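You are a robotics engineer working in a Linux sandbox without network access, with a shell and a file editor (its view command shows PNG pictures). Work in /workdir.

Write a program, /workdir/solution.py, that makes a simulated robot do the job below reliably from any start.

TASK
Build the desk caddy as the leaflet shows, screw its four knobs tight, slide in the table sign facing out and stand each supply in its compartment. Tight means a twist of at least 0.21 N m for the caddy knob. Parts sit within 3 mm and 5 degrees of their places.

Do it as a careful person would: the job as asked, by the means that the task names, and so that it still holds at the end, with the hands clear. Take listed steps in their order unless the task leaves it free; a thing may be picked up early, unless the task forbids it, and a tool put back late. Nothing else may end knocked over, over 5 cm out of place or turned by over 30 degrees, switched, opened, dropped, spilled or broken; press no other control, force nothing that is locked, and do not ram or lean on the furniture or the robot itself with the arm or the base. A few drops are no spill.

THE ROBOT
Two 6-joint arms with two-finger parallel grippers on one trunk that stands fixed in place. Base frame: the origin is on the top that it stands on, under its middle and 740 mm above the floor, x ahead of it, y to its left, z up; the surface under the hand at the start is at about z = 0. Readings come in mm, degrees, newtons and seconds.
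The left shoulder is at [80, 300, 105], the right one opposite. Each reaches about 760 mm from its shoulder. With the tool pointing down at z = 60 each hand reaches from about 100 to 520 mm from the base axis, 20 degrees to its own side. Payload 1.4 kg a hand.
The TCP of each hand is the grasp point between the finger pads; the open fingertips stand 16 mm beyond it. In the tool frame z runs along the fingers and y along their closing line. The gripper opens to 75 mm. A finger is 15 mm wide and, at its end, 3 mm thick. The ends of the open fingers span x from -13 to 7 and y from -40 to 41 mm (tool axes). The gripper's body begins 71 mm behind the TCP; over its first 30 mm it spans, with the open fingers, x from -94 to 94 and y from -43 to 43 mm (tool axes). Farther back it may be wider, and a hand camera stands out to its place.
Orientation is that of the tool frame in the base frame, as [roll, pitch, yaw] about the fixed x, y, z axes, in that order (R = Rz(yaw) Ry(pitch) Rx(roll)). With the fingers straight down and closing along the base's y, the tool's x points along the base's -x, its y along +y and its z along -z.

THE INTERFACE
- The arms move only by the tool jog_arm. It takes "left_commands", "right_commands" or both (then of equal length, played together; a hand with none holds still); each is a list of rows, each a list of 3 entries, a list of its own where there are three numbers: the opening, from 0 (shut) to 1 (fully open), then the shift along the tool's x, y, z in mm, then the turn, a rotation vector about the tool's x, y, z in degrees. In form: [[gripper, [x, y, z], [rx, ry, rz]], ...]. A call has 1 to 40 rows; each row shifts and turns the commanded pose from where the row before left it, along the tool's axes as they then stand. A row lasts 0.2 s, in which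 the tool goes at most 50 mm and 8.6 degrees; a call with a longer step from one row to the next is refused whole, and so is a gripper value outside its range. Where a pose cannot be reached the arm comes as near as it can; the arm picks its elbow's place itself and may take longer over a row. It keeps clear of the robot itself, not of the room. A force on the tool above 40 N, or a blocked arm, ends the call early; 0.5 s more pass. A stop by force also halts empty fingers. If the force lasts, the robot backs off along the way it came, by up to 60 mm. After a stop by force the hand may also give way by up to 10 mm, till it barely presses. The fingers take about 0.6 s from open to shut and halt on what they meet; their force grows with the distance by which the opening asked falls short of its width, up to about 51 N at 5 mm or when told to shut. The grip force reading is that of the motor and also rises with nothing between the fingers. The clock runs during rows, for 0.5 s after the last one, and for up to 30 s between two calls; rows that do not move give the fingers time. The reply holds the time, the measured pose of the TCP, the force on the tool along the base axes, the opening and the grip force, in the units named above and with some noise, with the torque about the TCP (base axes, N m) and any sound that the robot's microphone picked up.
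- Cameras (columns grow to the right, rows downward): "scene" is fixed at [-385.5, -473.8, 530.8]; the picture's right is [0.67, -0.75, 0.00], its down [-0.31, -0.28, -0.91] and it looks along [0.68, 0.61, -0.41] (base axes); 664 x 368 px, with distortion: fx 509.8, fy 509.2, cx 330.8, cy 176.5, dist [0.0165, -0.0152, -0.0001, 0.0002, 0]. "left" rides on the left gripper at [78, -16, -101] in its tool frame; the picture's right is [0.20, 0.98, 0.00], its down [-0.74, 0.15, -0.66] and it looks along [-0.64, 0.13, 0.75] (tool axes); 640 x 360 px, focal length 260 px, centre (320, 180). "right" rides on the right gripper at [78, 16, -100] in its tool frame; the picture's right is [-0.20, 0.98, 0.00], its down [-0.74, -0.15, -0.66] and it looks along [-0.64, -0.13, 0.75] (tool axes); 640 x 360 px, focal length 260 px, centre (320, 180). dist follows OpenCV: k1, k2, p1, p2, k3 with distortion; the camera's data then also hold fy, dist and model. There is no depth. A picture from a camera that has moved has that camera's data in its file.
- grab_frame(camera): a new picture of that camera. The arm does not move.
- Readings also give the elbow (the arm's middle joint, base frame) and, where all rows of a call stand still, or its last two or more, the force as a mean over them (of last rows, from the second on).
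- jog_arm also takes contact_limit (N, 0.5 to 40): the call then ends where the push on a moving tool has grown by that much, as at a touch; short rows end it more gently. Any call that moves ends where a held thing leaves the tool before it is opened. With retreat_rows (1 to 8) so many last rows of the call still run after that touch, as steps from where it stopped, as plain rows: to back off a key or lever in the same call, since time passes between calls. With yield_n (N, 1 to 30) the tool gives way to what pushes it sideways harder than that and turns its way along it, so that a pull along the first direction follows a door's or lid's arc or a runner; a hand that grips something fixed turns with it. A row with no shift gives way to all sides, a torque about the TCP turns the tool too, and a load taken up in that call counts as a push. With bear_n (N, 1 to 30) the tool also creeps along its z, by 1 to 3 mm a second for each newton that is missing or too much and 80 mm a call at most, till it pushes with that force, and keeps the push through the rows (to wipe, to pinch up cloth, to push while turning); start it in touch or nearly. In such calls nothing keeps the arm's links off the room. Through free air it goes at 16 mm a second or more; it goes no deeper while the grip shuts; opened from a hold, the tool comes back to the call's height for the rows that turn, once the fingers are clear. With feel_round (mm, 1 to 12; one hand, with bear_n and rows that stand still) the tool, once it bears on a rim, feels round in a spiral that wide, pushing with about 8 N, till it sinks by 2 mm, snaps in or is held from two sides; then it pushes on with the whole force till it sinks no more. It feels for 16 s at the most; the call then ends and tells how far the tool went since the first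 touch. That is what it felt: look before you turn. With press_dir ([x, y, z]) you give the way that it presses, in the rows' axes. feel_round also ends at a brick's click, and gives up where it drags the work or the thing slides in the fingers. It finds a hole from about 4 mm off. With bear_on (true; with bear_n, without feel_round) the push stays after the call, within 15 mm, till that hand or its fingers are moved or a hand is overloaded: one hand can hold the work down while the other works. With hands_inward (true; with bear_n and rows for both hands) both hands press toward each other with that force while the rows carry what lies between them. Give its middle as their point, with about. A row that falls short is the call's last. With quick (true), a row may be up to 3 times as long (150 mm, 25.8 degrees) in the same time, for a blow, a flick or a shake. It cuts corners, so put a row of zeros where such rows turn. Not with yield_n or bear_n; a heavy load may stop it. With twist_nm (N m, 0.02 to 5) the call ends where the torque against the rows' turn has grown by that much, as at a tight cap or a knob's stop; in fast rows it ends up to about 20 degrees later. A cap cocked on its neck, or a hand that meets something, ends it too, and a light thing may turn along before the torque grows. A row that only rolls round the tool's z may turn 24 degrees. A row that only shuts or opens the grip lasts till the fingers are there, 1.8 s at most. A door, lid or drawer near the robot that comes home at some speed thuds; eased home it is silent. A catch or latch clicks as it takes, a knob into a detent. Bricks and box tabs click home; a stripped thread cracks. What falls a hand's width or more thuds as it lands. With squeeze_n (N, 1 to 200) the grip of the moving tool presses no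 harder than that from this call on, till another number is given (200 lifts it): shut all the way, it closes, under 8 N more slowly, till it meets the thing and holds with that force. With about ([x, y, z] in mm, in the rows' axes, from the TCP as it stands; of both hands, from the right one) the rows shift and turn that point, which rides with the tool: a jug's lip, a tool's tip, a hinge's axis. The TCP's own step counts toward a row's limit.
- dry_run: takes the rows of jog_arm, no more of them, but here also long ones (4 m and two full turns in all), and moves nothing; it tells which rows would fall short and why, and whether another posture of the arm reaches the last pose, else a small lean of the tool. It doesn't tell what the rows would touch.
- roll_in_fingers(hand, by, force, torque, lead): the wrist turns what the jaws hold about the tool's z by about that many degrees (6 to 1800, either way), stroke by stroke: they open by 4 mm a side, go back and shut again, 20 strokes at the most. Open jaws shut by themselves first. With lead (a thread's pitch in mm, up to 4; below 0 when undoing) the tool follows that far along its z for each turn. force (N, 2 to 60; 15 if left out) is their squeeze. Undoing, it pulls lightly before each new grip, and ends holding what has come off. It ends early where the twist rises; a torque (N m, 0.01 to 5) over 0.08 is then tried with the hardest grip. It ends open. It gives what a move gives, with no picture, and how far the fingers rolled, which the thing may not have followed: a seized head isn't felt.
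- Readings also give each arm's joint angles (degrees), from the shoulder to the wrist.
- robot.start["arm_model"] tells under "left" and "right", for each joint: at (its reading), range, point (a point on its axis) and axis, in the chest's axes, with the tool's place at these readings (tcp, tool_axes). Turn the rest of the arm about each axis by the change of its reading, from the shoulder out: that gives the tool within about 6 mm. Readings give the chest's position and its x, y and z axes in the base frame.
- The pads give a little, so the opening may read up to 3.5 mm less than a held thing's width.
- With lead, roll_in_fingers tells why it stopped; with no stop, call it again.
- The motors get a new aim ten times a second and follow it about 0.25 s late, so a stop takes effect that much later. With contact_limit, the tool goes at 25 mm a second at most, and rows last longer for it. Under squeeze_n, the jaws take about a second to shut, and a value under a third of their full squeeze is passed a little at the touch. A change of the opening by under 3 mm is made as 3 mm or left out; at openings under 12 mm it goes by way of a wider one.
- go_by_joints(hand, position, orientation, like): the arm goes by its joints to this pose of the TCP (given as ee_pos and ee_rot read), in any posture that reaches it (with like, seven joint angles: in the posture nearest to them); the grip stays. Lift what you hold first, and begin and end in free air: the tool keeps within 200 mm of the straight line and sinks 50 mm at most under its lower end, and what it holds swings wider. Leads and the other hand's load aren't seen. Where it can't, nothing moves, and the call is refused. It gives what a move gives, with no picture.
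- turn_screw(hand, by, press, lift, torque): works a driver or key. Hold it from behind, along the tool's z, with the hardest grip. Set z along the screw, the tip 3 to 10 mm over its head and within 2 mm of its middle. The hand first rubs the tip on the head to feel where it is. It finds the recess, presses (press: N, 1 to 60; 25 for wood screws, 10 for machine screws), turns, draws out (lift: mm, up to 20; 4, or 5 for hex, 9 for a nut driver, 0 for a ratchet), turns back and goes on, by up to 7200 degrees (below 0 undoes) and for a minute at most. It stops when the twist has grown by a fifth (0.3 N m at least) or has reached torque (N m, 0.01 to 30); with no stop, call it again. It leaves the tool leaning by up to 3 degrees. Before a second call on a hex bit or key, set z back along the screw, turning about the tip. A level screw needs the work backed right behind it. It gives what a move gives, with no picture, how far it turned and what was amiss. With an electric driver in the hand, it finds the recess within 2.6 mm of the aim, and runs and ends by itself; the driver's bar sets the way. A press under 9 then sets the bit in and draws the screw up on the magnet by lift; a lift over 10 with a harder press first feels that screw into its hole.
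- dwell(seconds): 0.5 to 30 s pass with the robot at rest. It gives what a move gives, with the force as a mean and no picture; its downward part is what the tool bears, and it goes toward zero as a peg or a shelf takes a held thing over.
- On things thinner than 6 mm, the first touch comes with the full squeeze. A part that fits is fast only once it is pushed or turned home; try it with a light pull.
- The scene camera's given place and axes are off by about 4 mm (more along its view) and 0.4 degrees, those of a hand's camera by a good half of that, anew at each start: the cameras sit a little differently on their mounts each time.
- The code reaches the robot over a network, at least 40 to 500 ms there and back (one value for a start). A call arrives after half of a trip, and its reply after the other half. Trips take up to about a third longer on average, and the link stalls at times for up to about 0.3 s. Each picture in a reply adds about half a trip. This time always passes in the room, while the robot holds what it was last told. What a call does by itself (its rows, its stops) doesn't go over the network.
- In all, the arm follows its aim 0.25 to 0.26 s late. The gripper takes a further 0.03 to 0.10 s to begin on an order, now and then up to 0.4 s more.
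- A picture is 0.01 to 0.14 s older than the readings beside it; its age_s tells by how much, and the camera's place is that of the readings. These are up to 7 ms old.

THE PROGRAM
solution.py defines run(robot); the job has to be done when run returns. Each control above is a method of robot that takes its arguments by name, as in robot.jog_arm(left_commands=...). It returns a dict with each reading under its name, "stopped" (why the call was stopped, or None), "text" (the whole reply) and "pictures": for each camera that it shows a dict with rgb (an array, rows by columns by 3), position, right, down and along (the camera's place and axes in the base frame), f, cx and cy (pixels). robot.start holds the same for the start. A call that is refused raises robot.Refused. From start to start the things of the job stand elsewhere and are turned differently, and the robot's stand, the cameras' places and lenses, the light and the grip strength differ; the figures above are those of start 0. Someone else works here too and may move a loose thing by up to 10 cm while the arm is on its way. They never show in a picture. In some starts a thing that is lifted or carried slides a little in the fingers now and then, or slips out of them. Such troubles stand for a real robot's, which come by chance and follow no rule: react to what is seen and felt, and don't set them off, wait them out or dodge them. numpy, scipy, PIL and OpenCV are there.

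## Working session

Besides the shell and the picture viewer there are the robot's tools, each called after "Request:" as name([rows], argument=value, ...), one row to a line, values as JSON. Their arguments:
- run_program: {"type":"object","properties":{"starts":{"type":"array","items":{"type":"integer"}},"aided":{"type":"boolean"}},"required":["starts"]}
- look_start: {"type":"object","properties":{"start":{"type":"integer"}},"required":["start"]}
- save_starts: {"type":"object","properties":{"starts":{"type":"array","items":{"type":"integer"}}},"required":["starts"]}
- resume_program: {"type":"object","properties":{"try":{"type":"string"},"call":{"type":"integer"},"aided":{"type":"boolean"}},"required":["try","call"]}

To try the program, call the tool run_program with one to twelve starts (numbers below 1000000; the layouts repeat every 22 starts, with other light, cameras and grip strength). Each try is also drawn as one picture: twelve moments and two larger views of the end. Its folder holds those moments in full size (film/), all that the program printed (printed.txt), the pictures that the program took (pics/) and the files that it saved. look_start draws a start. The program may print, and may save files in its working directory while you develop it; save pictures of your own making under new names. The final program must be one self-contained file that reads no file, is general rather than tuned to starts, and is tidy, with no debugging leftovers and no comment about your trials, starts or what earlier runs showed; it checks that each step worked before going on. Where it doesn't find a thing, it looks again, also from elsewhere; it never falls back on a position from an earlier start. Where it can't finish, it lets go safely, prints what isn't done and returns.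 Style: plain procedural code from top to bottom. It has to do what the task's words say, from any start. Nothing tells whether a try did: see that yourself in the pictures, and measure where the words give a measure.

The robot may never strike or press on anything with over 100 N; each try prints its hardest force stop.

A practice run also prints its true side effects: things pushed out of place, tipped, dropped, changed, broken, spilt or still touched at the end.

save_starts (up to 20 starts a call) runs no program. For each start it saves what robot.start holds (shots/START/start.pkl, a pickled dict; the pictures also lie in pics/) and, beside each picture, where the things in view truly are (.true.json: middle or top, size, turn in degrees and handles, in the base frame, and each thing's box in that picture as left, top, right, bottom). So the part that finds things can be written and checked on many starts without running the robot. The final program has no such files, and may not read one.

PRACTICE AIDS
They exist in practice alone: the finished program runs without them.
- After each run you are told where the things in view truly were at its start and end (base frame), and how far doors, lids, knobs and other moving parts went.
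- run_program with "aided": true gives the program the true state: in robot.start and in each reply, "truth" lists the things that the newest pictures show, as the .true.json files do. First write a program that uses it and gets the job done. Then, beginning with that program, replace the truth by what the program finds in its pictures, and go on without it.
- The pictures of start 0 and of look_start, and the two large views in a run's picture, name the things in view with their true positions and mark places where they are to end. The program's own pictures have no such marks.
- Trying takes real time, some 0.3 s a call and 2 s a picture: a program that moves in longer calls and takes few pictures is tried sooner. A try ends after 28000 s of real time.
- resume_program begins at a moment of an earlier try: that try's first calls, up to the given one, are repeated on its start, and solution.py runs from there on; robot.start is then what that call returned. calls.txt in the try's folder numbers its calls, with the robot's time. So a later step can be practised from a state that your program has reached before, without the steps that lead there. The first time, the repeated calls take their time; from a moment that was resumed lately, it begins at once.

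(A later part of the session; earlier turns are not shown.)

View /workdir/v/v2.png

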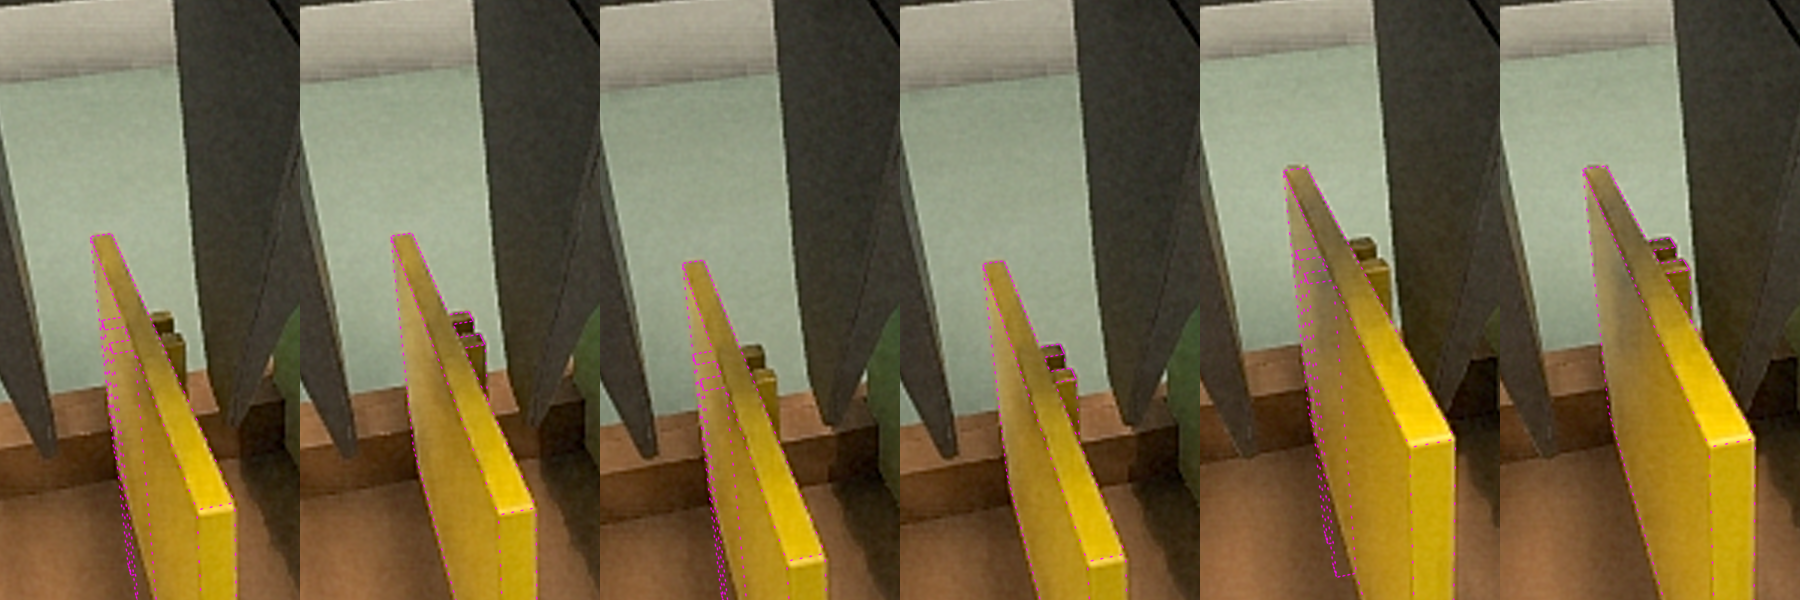

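```bash
cd /workdir && wc -l src/* && cat tools/ed.py && cat src/d_motion.py
```

```text
   145 src/a_geometry.py
   104 src/b_models.py
   109 src/bb_kinds.py
   224 src/c_vision.py
   312 src/d_motion.py
   301 src/e_looking.py
    77 src/f_survey.py
   170 src/g_finding.py
   252 src/h_planning.py
   372 src/i_skills.py
    94 src/z_main.py
  2160 total
def sub(f,a,b):
    f='/workdir/src/'+f;s=open(f).read();assert s.count(a)==1,(f,s.count(a),a[:70]);open(f,'w').write(s.replace(a,b))
def cut(f,a,b,new):
    f='/workdir/src/'+f;s=open(f).read();i=s.index(a);j=s.index(b,i) if b else len(s);open(f,'w').write(s[:i]+new+s[j:])
A,B,K,C,D,L,F,G,P,S,M='a_geometry.py b_models.py bb_kinds.py c_vision.py d_motion.py e_looking.py f_survey.py g_finding.py h_planning.py i_skills.py z_main.py'.split()
# ---------------------------------------------------------------- where the hands really are

def read_pose(reading, hand):
    return pose(reading[hand + "_ee_pos"], Rotation.from_euler("xyz", reading[hand + "_ee_rot"], degrees=True).as_matrix())


def motor_joints(job, hand):
    return joints_for(hand, read_pose(job["reading"], hand))


def true_pose(job, hand, q=None):
    """The fingers' real pose at these motor readings, or at the present ones."""
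    error = job["error"][hand]
    return pose(error[6:]) @ tool_at(hand, (motor_joints(job, hand) if q is None else q) + error[:6])


def joints_to_reach(job, hand, T):
    """The motor readings at which the fingers really have the pose T."""
    error = job["error"][hand]
    return joints_for(hand, pose(-error[6:]) @ T) - error[:6]


def other(hand):
    return "left" if hand == "right" else "right"


# ---------------------------------------------------------------- keeping clear

FINGER_BALLS = np.array([(3, 1.5, 13, 3), (-5, 1.5, 7, 3), (4, 2.5, 2, 4), (-15, 2, 0, 4), (2, 3, -12, 6), (-12, 3, -12, 6),
                         (-24, 2, -12, 6), (0, 6, -28, 9), (-18, 5, -28, 9), (-37, 4, -28, 8), (0, 10, -47, 13),
                         (-26, 8, -47, 12), (-52, 6, -50, 12), (2, 13, -60, 14), (-34, 11, -62, 14)])
BODY_BALLS = np.array([(x, y, -90, 24) for x in (-70, -38, -4) for y in (-20, 20)] + [(-44, 0, -125, 45), (40, 0, -112, 16)])
MAST_BALLS = np.array([(0, 0, 5, 52), (0, 0, 55, 38)] + [(-0.34 * (z - 60), 0, z, 28) for z in range(90, 620, 30)])
COLUMN_BALLS = np.array([(60, y, z, 38) for y in (-300, 300) for z in (15, 45, 75, 105)])
FINGER_ZONES = np.array([(-3, 0, 9, 8), (-10, -8, -20, 24)])
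HAND_ZONES = np.array([(-48, 0, -92, 65), (-46, 0, -150, 48), (80, -19, -109, 16)])
FIXED_ZONES = np.array([(66, y, 36, 37) for y in (-375, -225, 225, 375)] + [(59, y, 72, 45) for y in (-300, 300)]
                       + [(-2, 0, 29, 53), (-7, 0, 50, 47)] + [(-0.34 * (z - 55), 0, z, 32) for z in range(90, 400, 35)])
SHOULDER_ZONES = np.array([(-13, 0, -12, 57)])
UPPER_ARM_ZONES = np.array([(9, 0, 35, 40), (0, 0, 89, 38), (-19, 0, 159, 52), (0, 0, 230, 36)])
PARKED = np.array([-15, -30, 85, 75, 90, 0.0])
LEAFLET_SLOPE, LEAFLET_HEIGHT, WRIST_OFF_AXIS = 0.4, 290, 65
NEAREST_LEAFLET, NEAREST_WALL = 400, 570
OVER_EVERYTHING, OVER_CLUTTER = 145, 65


def on_both_fingers(balls, width):
    return np.vstack([balls * [1, side, 1, 1] + [0, side * width / 2, 0, 0] for side in (1, -1)])


def arm_balls(job, hand, q, width):
    """Centres and radii of balls that cover the hand, and of balls that cover the arm's links."""
    error = job["error"][hand]
    joints, T = arm_chain(hand, q + error[:6])
    local = np.vstack([on_both_fingers(FINGER_BALLS, width), BODY_BALLS, [*apply(job["mount"][hand], np.array([0, 0, -10])), 28]])
    links = joints[:1] + [a + (b - a) * k / count for a, b, count in zip(joints, joints[1:], (5, 5, 1)) for k in range(1, count + 1)]
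    return (apply(T, local[:, :3]) + error[6:], local[:, 3]), (np.stack(links, -2) + error[6:], np.full(len(links), 44.0))


def gap_to_thing(thing, centres, radii):
    model, local = thing["model"], apply(inv(thing["pose"]), centres)[..., None, :]
    beyond = np.maximum(model["low"] - local, local - model["high"])
    round_ones = model["cylinders"]
    beside = np.linalg.norm(local[..., :2] - round_ones[:, :2], axis=-1) - round_ones[:, 2]
    over = np.maximum(round_ones[:, 3] - local[..., Z], local[..., Z] - round_ones[:, 4])
    gaps = [np.linalg.norm(np.maximum(d, 0), axis=-1) + np.minimum(d.max(-1), 0) for d in (beyond, np.stack([beside, over], -1))]
    return (np.concatenate(gaps, -1).min(-1) - radii).min(-1)


def gap_to_balls(centres, radii, other_centres, other_radii):
    distance = np.linalg.norm(centres[..., :, None, :] - other_centres[..., None, :, :], axis=-1)
    return (distance - radii[:, None] - other_radii).min((-1, -2))


def gap_to_zones(hand, q, width):
    """The gap by the robot's own rule, which keeps wide zones round its hand clear of those round its other parts."""
    own = np.vstack([on_both_fingers(FINGER_ZONES, width), HAND_ZONES * [1, SIDE[hand], 1, 1]])
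    centres = apply(tool_at(hand, q), own[:, :3])
    elbow_room = 150.5 + 0.23 * q[..., 1] - q[..., 2]
    gaps = [3 * elbow_room, gap_to_balls(centres, own[:, 3], FIXED_ZONES[:, :3], FIXED_ZONES[:, 3])]
    for arm, angles in ((hand, q), (other(hand), PARKED)):
        shoulder = pose(arm_root(arm), spin(Z, -SIDE[arm] * angles[..., 0])) @ pose([SHOULDER_OUT, 0, 0])
        for frame, zones in ((shoulder, SHOULDER_ZONES), (shoulder @ pose(R=spin(Y, angles[..., 1])), UPPER_ARM_ZONES)):
            gaps.append(gap_to_balls(centres, own[:, 3], apply(frame, zones[:, :3]), zones[:, 3]))
    return np.min(gaps, 0)


def gap_to_room(job, centres, radii):
    """Clearance from the leaflets that lean at the far side of the table and from the walls."""
    x, y, z = np.moveaxis(centres, -1, 0)
    front, (right, left) = np.interp(y, *job["far edge"]), job["side edges"]
    leaflet = np.maximum((front + LEAFLET_SLOPE * z - x) / np.hypot(1, LEAFLET_SLOPE), z - LEAFLET_HEIGHT)
    return (np.minimum.reduce([leaflet, job["back wall"] - x, left - y, y - right]) - radii).min(-1)


def gap_to_fixtures(job, centres, radii):
    """Clearance from the room and from the camera's mast."""
    return np.minimum(gap_to_room(job, centres, radii), gap_to_balls(centres, radii, MAST_BALLS[:, :3], MAST_BALLS[:, 3]))


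def gap_to_things(job, centres, radii, ignore=None):
    """For each row of balls, the least gap to what stands on the table."""
    gap = np.full(len(centres), 999.0)
    for thing in standing_things(job) + job["racks"]:
        near = np.linalg.norm(centres - thing["pose"][:3, 3], axis=-1) - radii < 190
        rows, columns = near.any(1), near.any(0)
        if rows.any() and thing is not ignore:
            gap[rows] = np.minimum(gap[rows], gap_to_thing(thing, centres[rows][:, columns], radii[columns] + thing["margin"]))
    return gap


def clearance(job, hand, q, width, load=None, ignore=None):
    """For each row of q, the least gap from the arm and its load to anything else, and their least height."""
    (centres, radii), (links, link_radii) = arm_balls(job, hand, q, width)
    if load:
        carried = apply(true_pose(job, hand, q) @ load["grip"], load["model"]["points"][::3])
        centres, radii = np.concatenate([centres, carried], -2), np.r_[radii, np.zeros(carried.shape[-2])]
    lowest = (centres[..., Z] - radii).min(-1)
    gaps = [gap_to_balls(centres, radii, COLUMN_BALLS[:, :3], COLUMN_BALLS[:, 3]),
            gap_to_balls(centres, radii, links[..., :5, :], link_radii[:5] / 2), gap_to_zones(hand, q, width) + min(2 * job["troubles"] - 2, 6),
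            ((links[..., -1, :] - arm_root(hand)) * spin(Z, -SIDE[hand] * q[..., 0])[..., X]).sum(-1) - WRIST_OFF_AXIS]
    centres, radii = np.concatenate([centres, links], -2), np.r_[radii, link_radii]
    gaps += [gap_to_fixtures(job, centres, radii), gap_to_things(job, centres, radii, ignore)]
    for their_centres, their_radii in arm_balls(job, other(hand), PARKED, 75):
        gaps.append(gap_to_balls(centres, radii, their_centres[::2], their_radii[::2] + 20 * (their_centres[::2, Z] > 200)))
    return np.nan_to_num([np.min(gaps, 0), lowest], nan=-999)


def standing_things(job):
    """What stands on the table by itself; parts that are built in belong to the caddy's shape."""
    return [t for t in job["things"] if t["state"] == "loose"]


# ---------------------------------------------------------------- moving

FRICTION = np.array([0.2, 0.42, 0.47, 0.38, 0.35, 0.3])


def friction_at(q):
    """By how many degrees each joint trails its motor; at the shoulder that grows with the reach."""
    return FRICTION + [0, max(0.55 * np.sin(np.radians(q[1])), -0.25), 0, 0, 0, 0]


def rows_through(job, hand, postures):
    poses, opening = tool_at(hand, postures), float(np.clip(job["opening"][hand] / 75, 0, 1))
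    return [[opening, step[:3].tolist(), step[3:].tolist()] for step in map(offset, poses[:-1], poses[1:])]


def drive(job, hand, path, rest=1, **options):
    """Leads the arm through these joint angles, with each motor ahead by its friction, and lets it come to rest.

    Returns whether a twist that was asked for ended the move; any other stop is a mishap.
    """
    aim, lead, haste = job["aim"][hand], job["lead"][hand], 3 if "quick" in options else 1
    sent = [aim + lead]
    for q in path:
        aim, lead = q, np.clip(lead + 10 * (q - aim), -friction_at(q), friction_at(q))
        sent.extend(joint_path(hand, sent[-1], aim + lead, 49 * haste, 8.4 * haste))
    rows = rows_through(job, hand, sent + sent[-1:] * rest)
    for first in range(0, len(rows), 40):
        job["reading"] = job["robot"].jog_arm(**{hand + "_commands": rows[first:first + 40]}, **options)
        stop = job["reading"]["stopped"] or "out of reach" in job["reading"]["text"] and "a pose is out of reach"
        if stop:
            job["aim"][hand], job["lead"][hand], job["aim known"][hand] = motor_joints(job, hand), np.zeros(6), False
            if "twist_nm" in options and ("twist" in stop or "torque" in stop):
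                return True
            raise RuntimeError(stop.split(";")[0])
    job["aim"][hand], job["lead"][hand] = aim, lead
    return False


def renew_aim(job, hand):
    """Tells the motors outright where to be: at the start and after a stop their aim is known only roughly."""
    q = np.clip(job["aim"][hand], LOWEST, HIGHEST)
    T = tool_at(hand, q)
    job["reading"] = job["robot"].go_by_joints(hand=hand, position=T[:3, 3].tolist(), like=np.insert(q, 2, 0).tolist(),
                                               orientation=Rotation.from_matrix(T[:3, :3]).as_euler("xyz", degrees=True).tolist())
    job["aim"][hand], job["lead"][hand], job["aim known"][hand] = q, np.zeros(6), True


def would_follow(job, hand, path):
    """Asks the robot whether the arm would follow this path, without meeting the robot itself."""
    postures = np.vstack([job["aim"][hand] + job["lead"][hand], path[::-1 - len(path) // 40][::-1]])
    return "fall short" not in job["robot"].dry_run(**{hand + "_commands": rows_through(job, hand, postures)})["text"]


def joint_path(hand, start, end, mm=42, degrees=7.5):
    """Joint angles from start to end, in even steps no longer than given."""
    fine = tool_at(hand, np.linspace(start, end, 13))
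    steps = offset(fine[:-1], fine[1:]) * 12
    count = max(np.linalg.norm(steps[:, :3], axis=1).max() / mm, np.linalg.norm(steps[:, 3:], axis=1).max() / degrees)
    return np.linspace(start, end, int(count) + 2)[1:]


def straight_path(job, hand, start, end, mm=30, degrees=6):
    """Motor angles that lead the fingers straight from one real pose to another."""
    step = offset(start, end)
    count = int(max(np.linalg.norm(step[:3]) / mm, np.linalg.norm(step[3:]) / degrees)) + 1
    return joints_to_reach(job, hand, between(start, end, count))


def move_straight(job, hand, goal, mm=30, degrees=6, **options):
    path = straight_path(job, hand, true_pose(job, hand, job["aim"][hand]), goal, mm, degrees)
    if joint_room(path).min() < -1:
        raise RuntimeError("a pose is out of reach")
    drive(job, hand, path, **options)


def lifted(hand, q, height, inward):
    """A posture with the wrist higher and nearer to the arm's root; the hand tilts outward as far as it has to."""
    T = tool_at(hand, q)
    wrist = apply(T, WRIST_IN_TOOL)
    out = (wrist - arm_root(hand)) * [1, 1, 0]
    reach = np.linalg.norm(out)
    goal = wrist + [0, 0, height] - out / reach * min(inward, reach - 170)
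    for tilt in range(0, 70, 5):
        R = Rotation.from_rotvec(np.cross(out / reach, [0, 0, 1]) * tilt, degrees=True).as_matrix() @ T[:3, :3]
        higher = joints_for(hand, pose(goal - R @ WRIST_IN_TOOL, R))
        if joint_room(higher) > min(1.0, joint_room(q)):
            return higher
    return q


def free_ways(job, hand, start, end):
    """Paths between two postures that keep clear of everything and, away from their ends, well over the table."""
    width, load = max(job["opening"][hand], job["reading"][hand + "_gripper_width"]), job["held"][hand]
    end_gaps, end_heights = clearance(job, hand, np.array([start, end]), width, load)
    lower_ones = []
    for height, inward in ((0, 0), (40, 0), (80, 0), (130, 0), (80, 100), (180, 60), (130, 200), (40, -70), (130, -70), (220, 300)):
        stops = [start, lifted(hand, start, height, inward), lifted(hand, end, height, inward), end] if height else [start, end]
        fine = np.vstack([joint_path(hand, a, b, 15, 5) for a, b in zip(stops, stops[1:])])
        from_ends = np.linalg.norm(tool_at(hand, fine)[:, None, :3, 3] - tool_at(hand, np.array([start, end]))[:, :3, 3], axis=2)
        gaps, heights = clearance(job, hand, fine, width, load)
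        lowest = heights[heights < (end_heights - 4 + 0.4 * from_ends).min(1)].min(initial=999)
        if (gaps >= np.minimum(22, (end_gaps - 2 + 0.1 * from_ends).min(1))).all() and lowest >= job["floor"]:
            lower_ones.append(np.vstack([joint_path(hand, a, b) for a, b in zip(stops, stops[1:])]))
            if lowest >= OVER_EVERYTHING:
                yield lower_ones.pop()
    yield from lower_ones


def travel_if_free(job, hand, q):
    """Takes the arm through free air to this posture, with the other one parked; tells whether there was a way."""
    if not job["aim known"][hand]:
        renew_aim(job, hand)
    for path in free_ways(job, hand, job["aim"][hand], q):
        if job["at work"] == other(hand):
            park(job, other(hand))
        if would_follow(job, hand, path):
            job["at work"] = hand
            drive(job, hand, path)
            return True
    return False


def travel(job, hand, q):
    if not travel_if_free(job, hand, q):
        job["barred"][hand].append(q)
        raise RuntimeError("there is no free way")


def set_opening(job, hand, width, **options):
    job["opening"][hand] = width
    drive(job, hand, [], **options)


def park(job, hand):
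    travel(job, hand, PARKED)
    job["at work"] = None


def usual_lag(lags):
    return np.mean([lag for lag, _ in lags[-4:]], 0)


def approach(job, hand, goal, lags, back):
    """Backs off and comes to the goal with every joint under way in the direction that it will keep.

    The joints then end with much the same lag behind the aim each time; lags collects it.
    """
    q = joints_to_reach(job, hand, goal)
    run_up = joints_to_reach(job, hand, pose(back) @ goal) - q
    sense = lags[0][1] if lags else np.where(run_up < 0, -1, 1)
    q = q + (usual_lag(lags) if lags else 0)
    away = q + sense * np.maximum(np.abs(run_up), 0.7)
    if not min(joint_room(q), joint_room(away)) > -1:
        raise RuntimeError("a pose is out of reach")
    drive(job, hand, np.vstack([joint_path(hand, job["aim"][hand], away, 25, 5), [away], joint_path(hand, away, q, 3, 0.8)]))
    lags.append((job["aim"][hand] - motor_joints(job, hand), sense))
    note("lag", lags[-1][0] * -sense, (true_pose(job, hand, q) - true_pose(job, hand))[:3, 3])
    if np.linalg.norm((true_pose(job, hand, q) - true_pose(job, hand))[:3, 3]) > 14:
        raise RuntimeError("something is in the hand's way")


def settle(job, hand, goal, allowed):
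    """Corrects the aim a little till the fingers are this near to the goal; tells whether they came near."""
    for _ in range(5):
        miss = np.abs(offset(goal, true_pose(job, hand)))
        note("settle", offset(goal, true_pose(job, hand)))
        if (miss < allowed).all() or np.abs(offset(goal, true_pose(job, hand, job["aim"][hand]))).max() > 14:
            break
        move = joints_to_reach(job, hand, goal) - motor_joints(job, hand)
        drive(job, hand, joint_path(hand, job["aim"][hand], job["aim"][hand] + move * (np.abs(move) > 0.08), 4, 3))
    return (np.abs(offset(goal, true_pose(job, hand))) < 2 * np.array(allowed)).all()


def carry_on(job, hand, shift, mm=8, **options):
    """Moves the aim straight on by this shift in the room's axes."""
    start = true_pose(job, hand, job["aim"][hand])
    move_straight(job, hand, pose(shift) @ start, mm, **options)
```

```bash
cd /workdir && cat src/i_skills.py
```

```text
# ---------------------------------------------------------------- taking and letting go

AT_GRASP = [2.2, 2.2, 2.2, 2, 2, 2.5]


def see(job, view, thing, span=6):
    """Fits a standing thing to this view, looking wider if need be; a thing that is not there is lost."""
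    if not (locate(job, view, thing, span, 6) or locate(job, view, thing, 48, 3)):
        thing["state"] = "lost"
        raise RuntimeError(f"the {thing['name']} is not where it was")


def see_held(job, view):
    thing = job["held"][view["hand"]]
    if not locate_in_hand(job, view, thing):
        raise RuntimeError(f"the {thing['name']} does not sit in the fingers as it should")


def reach_round(job, hand, thing, grasp, part):
    """Brings the open fingers to this grasp, guided by the camera; gives up if the thing stands otherwise than planned."""
    planned, lags = thing["pose"], []
    before = backed_off(job, hand, planned @ grasp, part["standoff"])
    short = inv(planned) @ backed_off(job, hand, planned @ grasp, SHORT)
    job["opening"][hand] = part["thickness"] + WAY_IN
    travel(job, hand, joints_to_reach(job, hand, before))
    for attempt in range(8):
        view = look(job, hand)
        see(job, view, thing, 6 if attempt else 28)
        at = thing["pose"] @ grasp
        if np.abs(offset(planned, thing["pose"])).max() > 10:
            move_straight(job, hand, before)
            return False
        if not attempt and not would_follow(job, hand, joints_to_reach(job, hand, np.array([thing["pose"] @ short, at, drawn_up(job, hand, at)]))):
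            job["barred"][hand].append(joints_to_reach(job, hand, at))
            return False
        miss = offset(thing["pose"] @ short, view["tool"])
        note("reach miss", miss)
        if (np.abs(miss) < np.array([1.8, 1.5, 4, 1.3, 1.3, 1.3]) * (1 + attempt / 8)).all():
            move_straight(job, hand, at @ inv(view["tool"]) @ true_pose(job, hand, job["aim"][hand]), 8, 3)
            if settle(job, hand, at, AT_GRASP):
                return True
            break
        approach(job, hand, thing["pose"] @ short, lags, -8 * at[:3, Z])
    raise RuntimeError(f"the hand does not settle over the {thing['name']}")


def shut_on(job, hand, thickness, squeeze=200):
    """Shuts the fingers; tells whether they hold something of this thickness."""
    set_opening(job, hand, 0, rest=6, squeeze_n=squeeze)
    width = job["reading"][hand + "_gripper_width"]
    note("width", width, thickness)
    return max(1.2, thickness - 4) < width < thickness + 2.5


def take(job, hand, thing, grasp):
    """Picks up a standing thing, unless the hand has it already; tells whether it stood as planned."""
    if job["held"][hand]:
        return True
    if not reach_round(job, hand, thing, grasp, thing):
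        return False
    view = look(job, hand)
    locate(job, view, thing)
    note("at grasp", offset(thing["pose"] @ grasp, view["tool"]))
    if not shut_on(job, hand, thing["thickness"] + askew(thing, grasp) / 6, 10 if askew(thing, grasp) > 3 else thing["squeeze"]):
        raise RuntimeError(f"the fingers missed the {thing['name']}")
    grip = flat_grip(flattened(thing, grasp), inv(thing["pose"]) @ view["tool"])
    thing.update({"state": "held", "grip": grip, "flat grip": grip, "fits": []})
    job["held"][hand] = thing
    start = true_pose(job, hand, job["aim"][hand])
    move_straight(job, hand, eased(job, hand, raised(start, LIFT)), 8, rest=0)
    move_straight(job, hand, drawn_up(job, hand, start), 8, squeeze_n=thing["squeeze"])
    see_held(job, look(job, hand))
    return True


def note_sag(job, hand):
    """Notes how far the free hand hangs under its aim."""
    job["sag"] = (true_pose(job, hand, job["aim"][hand]) - true_pose(job, hand))[Z, 3]


def open_up(job, hand, thickness):
    """Takes the push off and opens the fingers a little."""
    carry_on(job, hand, [0, 0, (true_pose(job, hand) - true_pose(job, hand, job["aim"][hand]))[Z, 3] + job["sag"]])
    set_opening(job, hand, thickness + WAY_OUT, rest=3)


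def let_go(job, hand):
    thing = job["held"][hand]
    open_up(job, hand, thing["thickness"])
    job["held"][hand], thing["state"] = None, "lost"
    carry_on(job, hand, [0, 0, 45], mm=12)


def set_down(job, hand, spot):
    """Stands the held thing on the table."""
    thing, lags = job["held"][hand], []
    travel(job, hand, joints_to_reach(job, hand, raised(spot, 40) @ inv(thing["grip"])))
    for _ in range(3):
        see_held(job, look(job, hand))
        approach(job, hand, raised(spot, 12) @ inv(thing["grip"]), lags, [0, 0, 10])
    note_sag(job, hand)
    carry_on(job, hand, [0, 0, -5 - (true_pose(job, hand) @ thing["grip"])[Z, 3]], mm=4)
    let_go(job, hand)
    thing.update(state="loose", pose=spot, rest=thing["rests"][0])
    see(job, look(job, hand), thing, 12)


def relay(job, hand, thing, grasp, spot):
    if take(job, hand, thing, grasp):
        set_down(job, hand, spot)


def slide_caddy(job, hand, part, grasp, goal):
    """Slides and turns the caddy on the table by one of its parts."""
    caddy = job["caddy"]
    if not reach_round(job, hand, caddy, grasp, part):
        return
    note_sag(job, hand)
    shut_on(job, hand, part["thickness"])
    path, aim = slide_path(caddy["pose"], goal), true_pose(job, hand, job["aim"][hand])
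    drive(job, hand, joints_to_reach(job, hand, path @ inv(caddy["pose"]) @ aim))
    caddy["pose"] = levelled(true_pose(job, hand) @ inv(grasp), np.eye(4))
    open_up(job, hand, part["thickness"])
    carry_on(job, hand, [0, 0, 50], mm=12)
    see(job, look(job, hand), caddy, 16)


# ---------------------------------------------------------------- putting things into the caddy

SEARCH = [(0, 0), (0, 0), (0, 0.8), (0, -0.8), (0.8, 0), (-0.8, 0), (0.8, 1.4), (-0.8, -1.4)]


def from_seat(job, hand, seat, q=None):
    """How far the held thing is from its seat in the caddy, along and about the seat's axes."""
    return offset(job["caddy"]["pose"] @ seat, true_pose(job, hand, q) @ job["held"][hand]["grip"])


def line_up(job, hand, place, lags):
    """Brings the held thing to this place over the caddy, guided by the camera."""
    thing, caddy = job["held"][hand], job["caddy"]
    for attempt in range(10):
        approach(job, hand, caddy["pose"] @ place @ inv(thing["grip"]), lags, [0, 0, 10])
        view = look(job, hand)
        see(job, view, caddy)
        see_held(job, view)
        miss = from_seat(job, hand, place)
        note("line up miss", miss)
        if (np.abs(miss) < np.array([0.9, 0.8, 2.5, 0.9, 0.9, 0.7 if has_heading(thing) else 9]) * (1 + attempt / 6)).all():
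            return note_sag(job, hand)
    raise RuntimeError(f"the {thing['name']} does not settle over its seat")


def lower_to(job, hand, seat, height):
    """Leads the held thing toward this height over its seat; tells how high it has come to rest."""
    carry_on(job, hand, [0, 0, height - from_seat(job, hand, seat, job["aim"][hand])[Z] + job["sag"]], mm=4)
    note("lower", height, from_seat(job, hand, seat), job["reading"][hand + "_wrist_force"])
    return from_seat(job, hand, seat)[Z]


def jiggle(job, hand, seat, size):
    """Shifts and turns the held thing a little each way, to free it from an edge."""
    frame, start = job["caddy"]["pose"] @ seat, true_pose(job, hand, job["aim"][hand])
    steps = size * np.array([(1, 0, 0), (0, 1, 0.4), (-1, 0, 0), (0, -1, -0.4), (0.7, 0.7, -0.4), (-0.7, -0.7, 0.4), (0.3, 0.3, 0), (0, 0, 0)])
    drive(job, hand, joints_to_reach(job, hand, np.array([frame @ upright(x, y, 0, yaw) @ inv(frame) @ start for x, y, yaw in steps])))
    note("jiggle", from_seat(job, hand, seat))
    return from_seat(job, hand, seat)[Z]


def slide_down(job, hand, seat, start, end):
    """Leads the held thing down between two heights, freeing it where it catches; tells whether it got there."""
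    for height in np.linspace(start, end, int((start - end) / 9) + 2)[1:]:
        reached, allowed = lower_to(job, hand, seat, height - 3 * (height == end)), height + (1.8 if height == end else 3.5)
        for size in (1.3, 2.5, 4):
            if reached > allowed:
                reached = jiggle(job, hand, seat, size)
        if reached > allowed:
            return False
    return True


def enter_level(job, hand, seat, lags, _):
    entry = job["held"][hand]["entry"]
    line_up(job, hand, raised(seat, entry + 3), lags)
    return lower_to(job, hand, seat, entry - 7) < entry - 3.5


def enter_by_corner(job, hand, seat, lags, end):
    """Dips one corner of a plate into its groove, pushes it home there and brings the other corner down."""
    plate = job["held"][hand]
    half, mouth = plate["model"]["bounds"][1][X], raised(seat, plate["entry"])

    def place(x, y, z, slant, yaw):
        tilt = end * slant * np.degrees(np.arcsin(4 / half))
        return mouth @ pose([end * (half + x), y, z], spin(Z, yaw) @ spin(Y, tilt)) @ pose([-end * half, 0, 0])

    def lead(*keys):
        """Leads the plate through these places; tells the heights of its two corners over the mouth."""
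        places = [place(*k) for a, b in zip(keys, keys[1:]) for k in np.linspace(a, b, int(np.abs(np.subtract(a, b)).max() / 1.5) + 3)[1:]]
        tools = job["caddy"]["pose"] @ np.array(places) @ inv(plate["grip"])
        drive(job, hand, joints_to_reach(job, hand, tools) + usual_lag(lags))
        corners = apply(inv(job["caddy"]["pose"] @ mouth) @ true_pose(job, hand) @ plate["grip"], np.outer([end, -end], [half, 0, 0]))
        note("corners", corners[0, X] * end - half, corners[:, Y], corners[:, Z], job["reading"][hand + "_wrist_force"])
        return corners[:, Z]

    over, dipped, level = (-1.8, 0, 3, 1, 0), (-1.8, 0, -5.5, 1, 0), (2.5, 0, -6, 0, 0)
    line_up(job, hand, place(*over), lags)
    if lead(over, dipped)[0] > -3 and lead(dipped, (-1.8, 3, -5.5, 1, 0), (-1.8, -3, -5.5, 1, 0), dipped)[0] > -3:
        return False
    if lead(dipped, (3, 0, -6, 1, 0), level).max() > -3:
        lead(level, (2.5, 0, -6, 0, 2.2), (2.5, 0, -6, 0, -2.2), level)
    return lead(level, (0, 0, -9, 0, 0)).max() < -3.5


def insert(job, hand, seat):
    """Feels for the mouth of the seat and slides the held thing in."""
    thing, lags = job["held"][hand], []
    for attempt, (x, y) in enumerate(SEARCH):
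        enter = enter_by_corner if thing["rack"] else enter_level
        if (enter(job, hand, seat @ upright(x, y), lags, (-1) ** attempt)
                and slide_down(job, hand, seat, thing["entry"] - 9, thing["release"])):
            return
        lower_to(job, hand, seat, thing["entry"] + 12)
    raise RuntimeError(f"the {thing['name']} does not go in")


def is_seated(job, view, thing, place):
    """Tells whether the view shows the thing at this place in the caddy."""
    expected = job["caddy"]["pose"] @ place
    bodies = [dict(thing, pose=expected)] + scene(job, view, dict(thing, pose=expected))[1:]
    share = fit(view, bodies, [1, 1, 4, 1, 1, 1 if has_heading(thing) else 1e-3], stages=ROUGH_TO_FINE[1:])
    miss = offset(expected, bodies[0]["pose"])
    note("seated", thing["name"], share, colour_share(view, bodies), miss)
    return share > 0.3 and colour_share(view, bodies) > 0.3 and np.abs(miss).max() < 4.5


def check_seated(job, hand, thing, place):
    """Looks whether the thing that was let go sits at this place in the caddy, also from other sides."""
    view = look(job, hand)
    for _ in range(3):
        if locate(job, view, job["caddy"], 12, 6) and is_seated(job, view, thing, place):
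            return
        view, = look_over(job, hand, apply(job["caddy"]["pose"], CADDY_OUTLINE), 1, [view]) or [view]
    raise RuntimeError(f"the {thing['name']} does not sit in its seat")


def build_in(job, thing, seat, state):
    thing.update(state=state, seat=seat)
    job["caddy"]["model"] = joined([(BASE, np.eye(4))] + [(t["model"], t["seat"]) for t in job["things"] if is_in(t)])


def build(job, hand, thing, grasp, seat):
    """Takes a thing, puts it into its seat and checks that it is there."""
    caddy, threaded = job["caddy"], bool(thing["swing"])
    if not take(job, hand, thing, grasp):
        return
    travel(job, hand, joints_to_reach(job, hand, caddy["pose"] @ raised(seat, waiting_height(job, thing)) @ inv(thing["grip"])))
    planned = caddy["pose"]
    view = look(job, hand)
    see(job, view, caddy, 16)
    see_held(job, view)
    if np.abs(offset(planned, caddy["pose"])).max() > 15:
        return
    checkpoint(job, "over the seat " + thing["name"])
    move_straight(job, hand, caddy["pose"] @ raised(seat, thing["entry"] + 16) @ inv(thing["grip"]), 15)
    (start_thread if threaded else insert)(job, hand, seat)
    let_go(job, hand)
    check_seated(job, hand, thing, raised(seat, THREAD * threaded))
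    build_in(job, thing, seat, "started" if threaded else "built")


# ---------------------------------------------------------------- screwing the knobs

THREAD, PULL, FREE_TURNS, MOST_TURNS = 6.0, 11, 5.6, 9
SNUG, TIGHT, IDLE_TWIST = 0.12, 0.33, 0.08
AT_KNOB = [2.2, 2.2, 1.5, 2, 2, 4]


def twist_on(job, hand):
    return job["reading"][hand + "_moment"][Z]


def press_on(job, hand, force):
    """Presses down with about this force: enough to keep the caddy put, too little to slide the fingers down the knob."""
    for _ in range(3):
        missing = force - job["reading"][hand + "_wrist_force"][Z]
        if missing > 2.5:
            carry_on(job, hand, [0, 0, -min(missing, 12)], mm=8)


def turn_round(job, hand, middle, degrees, step, sink=0, **options):
    """Turns the aim clockwise round this point of the tool; tells whether the twist that was asked for ended that."""
    start = raised(true_pose(job, hand, job["aim"][hand]), -sink)
    axis, turns = pose(apply(start, middle)), np.linspace(0, -degrees, int(degrees / step + 1.99))[0 if sink else 1:]
    path = joints_to_reach(job, hand, axis @ pose(R=spin(Z, turns)) @ inv(axis) @ start)
    grown = drive(job, hand, path[np.minimum.accumulate(joint_room(path)) > 1], **options)
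    note("turn", degrees, grown, twist_on(job, hand), job["reading"][hand + "_wrist_force"], job["reading"][hand + "_gripper_width"], (inv(job["caddy"]["pose"]) @ true_pose(job, hand))[Z, 3] - RIM - 0.6)
    return grown


def comes_along(job, hand, seat):
    """Pulls lightly at the held knob; tells whether the caddy rises with it."""
    caddy, knob, fits = job["caddy"], job["held"][hand], []
    lower_to(job, hand, seat, THREAD + PULL)
    view = look(job, hand)
    for rise in (0, PULL / 2):
        seen = dict(caddy, pose=raised(caddy["pose"], rise))
        share = fit(view, [seen] + scene(job, view, caddy)[1:], [4, 4, 8, 3, 3, 3])
        fits.append((share, offset(seen["pose"] @ seat, knob["pose"])[Z]))
    note("pull", np.array(fits).ravel())
    return max(fits)[1] < THREAD + 0.4 * PULL


def start_thread(job, hand, seat):
    """Sets the knob on its stud, gives it a first turn and tries whether the thread has caught."""
    knob = job["held"][hand]
    line_up(job, hand, raised(seat, knob["entry"] + 4), [])
    lower_to(job, hand, seat, THREAD - 4)
    jiggle(job, hand, seat, 1.8)
    knob.update(state="threaded", seat=seat, turned=-knob["swing"][-1], idle=[IDLE_TWIST], pulls=0)
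    turn_round(job, hand, knob["grip"][:3, 3], -knob["swing"][-1], STROKE_STEP)
    if not comes_along(job, hand, seat):
        knob["state"] = "held"
        raise RuntimeError("the knob's thread has not caught")
    lower_to(job, hand, seat, THREAD - 1)


def pull_tight(job, hand, knob):
    """Turns a snug knob on in small steps; returns the highest twist beyond that of idle turning."""
    twists, idle = [], max(IDLE_TWIST, np.median(knob["idle"]))
    while len(twists) < 12 and max(twists, default=0) < TIGHT:
        if len(twists) % 4 == 0:
            press_on(job, hand, min(15 + 2 * knob["pulls"], 19))
        turn_round(job, hand, np.zeros(3), 3.5, 1.8)
        twists.append(twist_on(job, hand) - idle)
    note("PULLED", np.array(twists), idle)
    knob["pulls"] += max(twists) > SNUG
    return max(twists)


def tighten(job, hand, knob, grasps):
    """Turns a knob through these grasps, stroke by stroke, till it is snug, and then pulls it tight."""
    caddy, stroke, snug = job["caddy"], STROKE_STEP * (len(grasps) - 1), knob["pulls"] > 0
    if not reach_round(job, hand, caddy, grasps[0], knob):
        return
    while settle(job, hand, caddy["pose"] @ grasps[0], AT_KNOB):
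        if knob["turned"] > MOST_TURNS * 360:
            raise RuntimeError("the knob does not come tight")
        if not shut_on(job, hand, knob["thickness"]):
            build_in(job, knob, None, "lost")
            raise RuntimeError("the knob is not on its stud")
        start, twist = true_pose(job, hand, job["aim"][hand]), 0
        if snug:
            twist = pull_tight(job, hand, knob)
            snug = twist > SNUG
        elif knob["turned"] + stroke < FREE_TURNS * 360:
            snug = turn_round(job, hand, np.zeros(3), stroke, 3 * STROKE_STEP, 4, quick=True, twist_nm=2 * SNUG)
            knob["idle"].append(twist_on(job, hand))
        else:
            press_on(job, hand, 11)
            snug = turn_round(job, hand, np.zeros(3), stroke, STROKE_STEP, twist_nm=SNUG)
        angle = wrap(yaw_of(start @ inv(true_pose(job, hand))) - 150) + 150
        knob["turned"] += max(30, angle)
        move_straight(job, hand, turned(start, -angle), 12, 8, rest=0)
        job["opening"][hand] = knob["thickness"] + WAY_IN + 8
        if twist > max(TIGHT - 0.03 * max(knob["pulls"] - 2, 0), 0.26):
            knob["state"] = "built"
            drive(job, hand, [], rest=3)
            break
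        back = np.r_[[angle] * 3, np.linspace(angle, 0, int(abs(angle) / 22) + 2)]
        drive(job, hand, joints_to_reach(job, hand, raised(turned(start, -back), 1)), quick=True)
        see(job, look(job, hand), caddy, 12)
    carry_on(job, hand, [0, 0, 45], mm=12)
```

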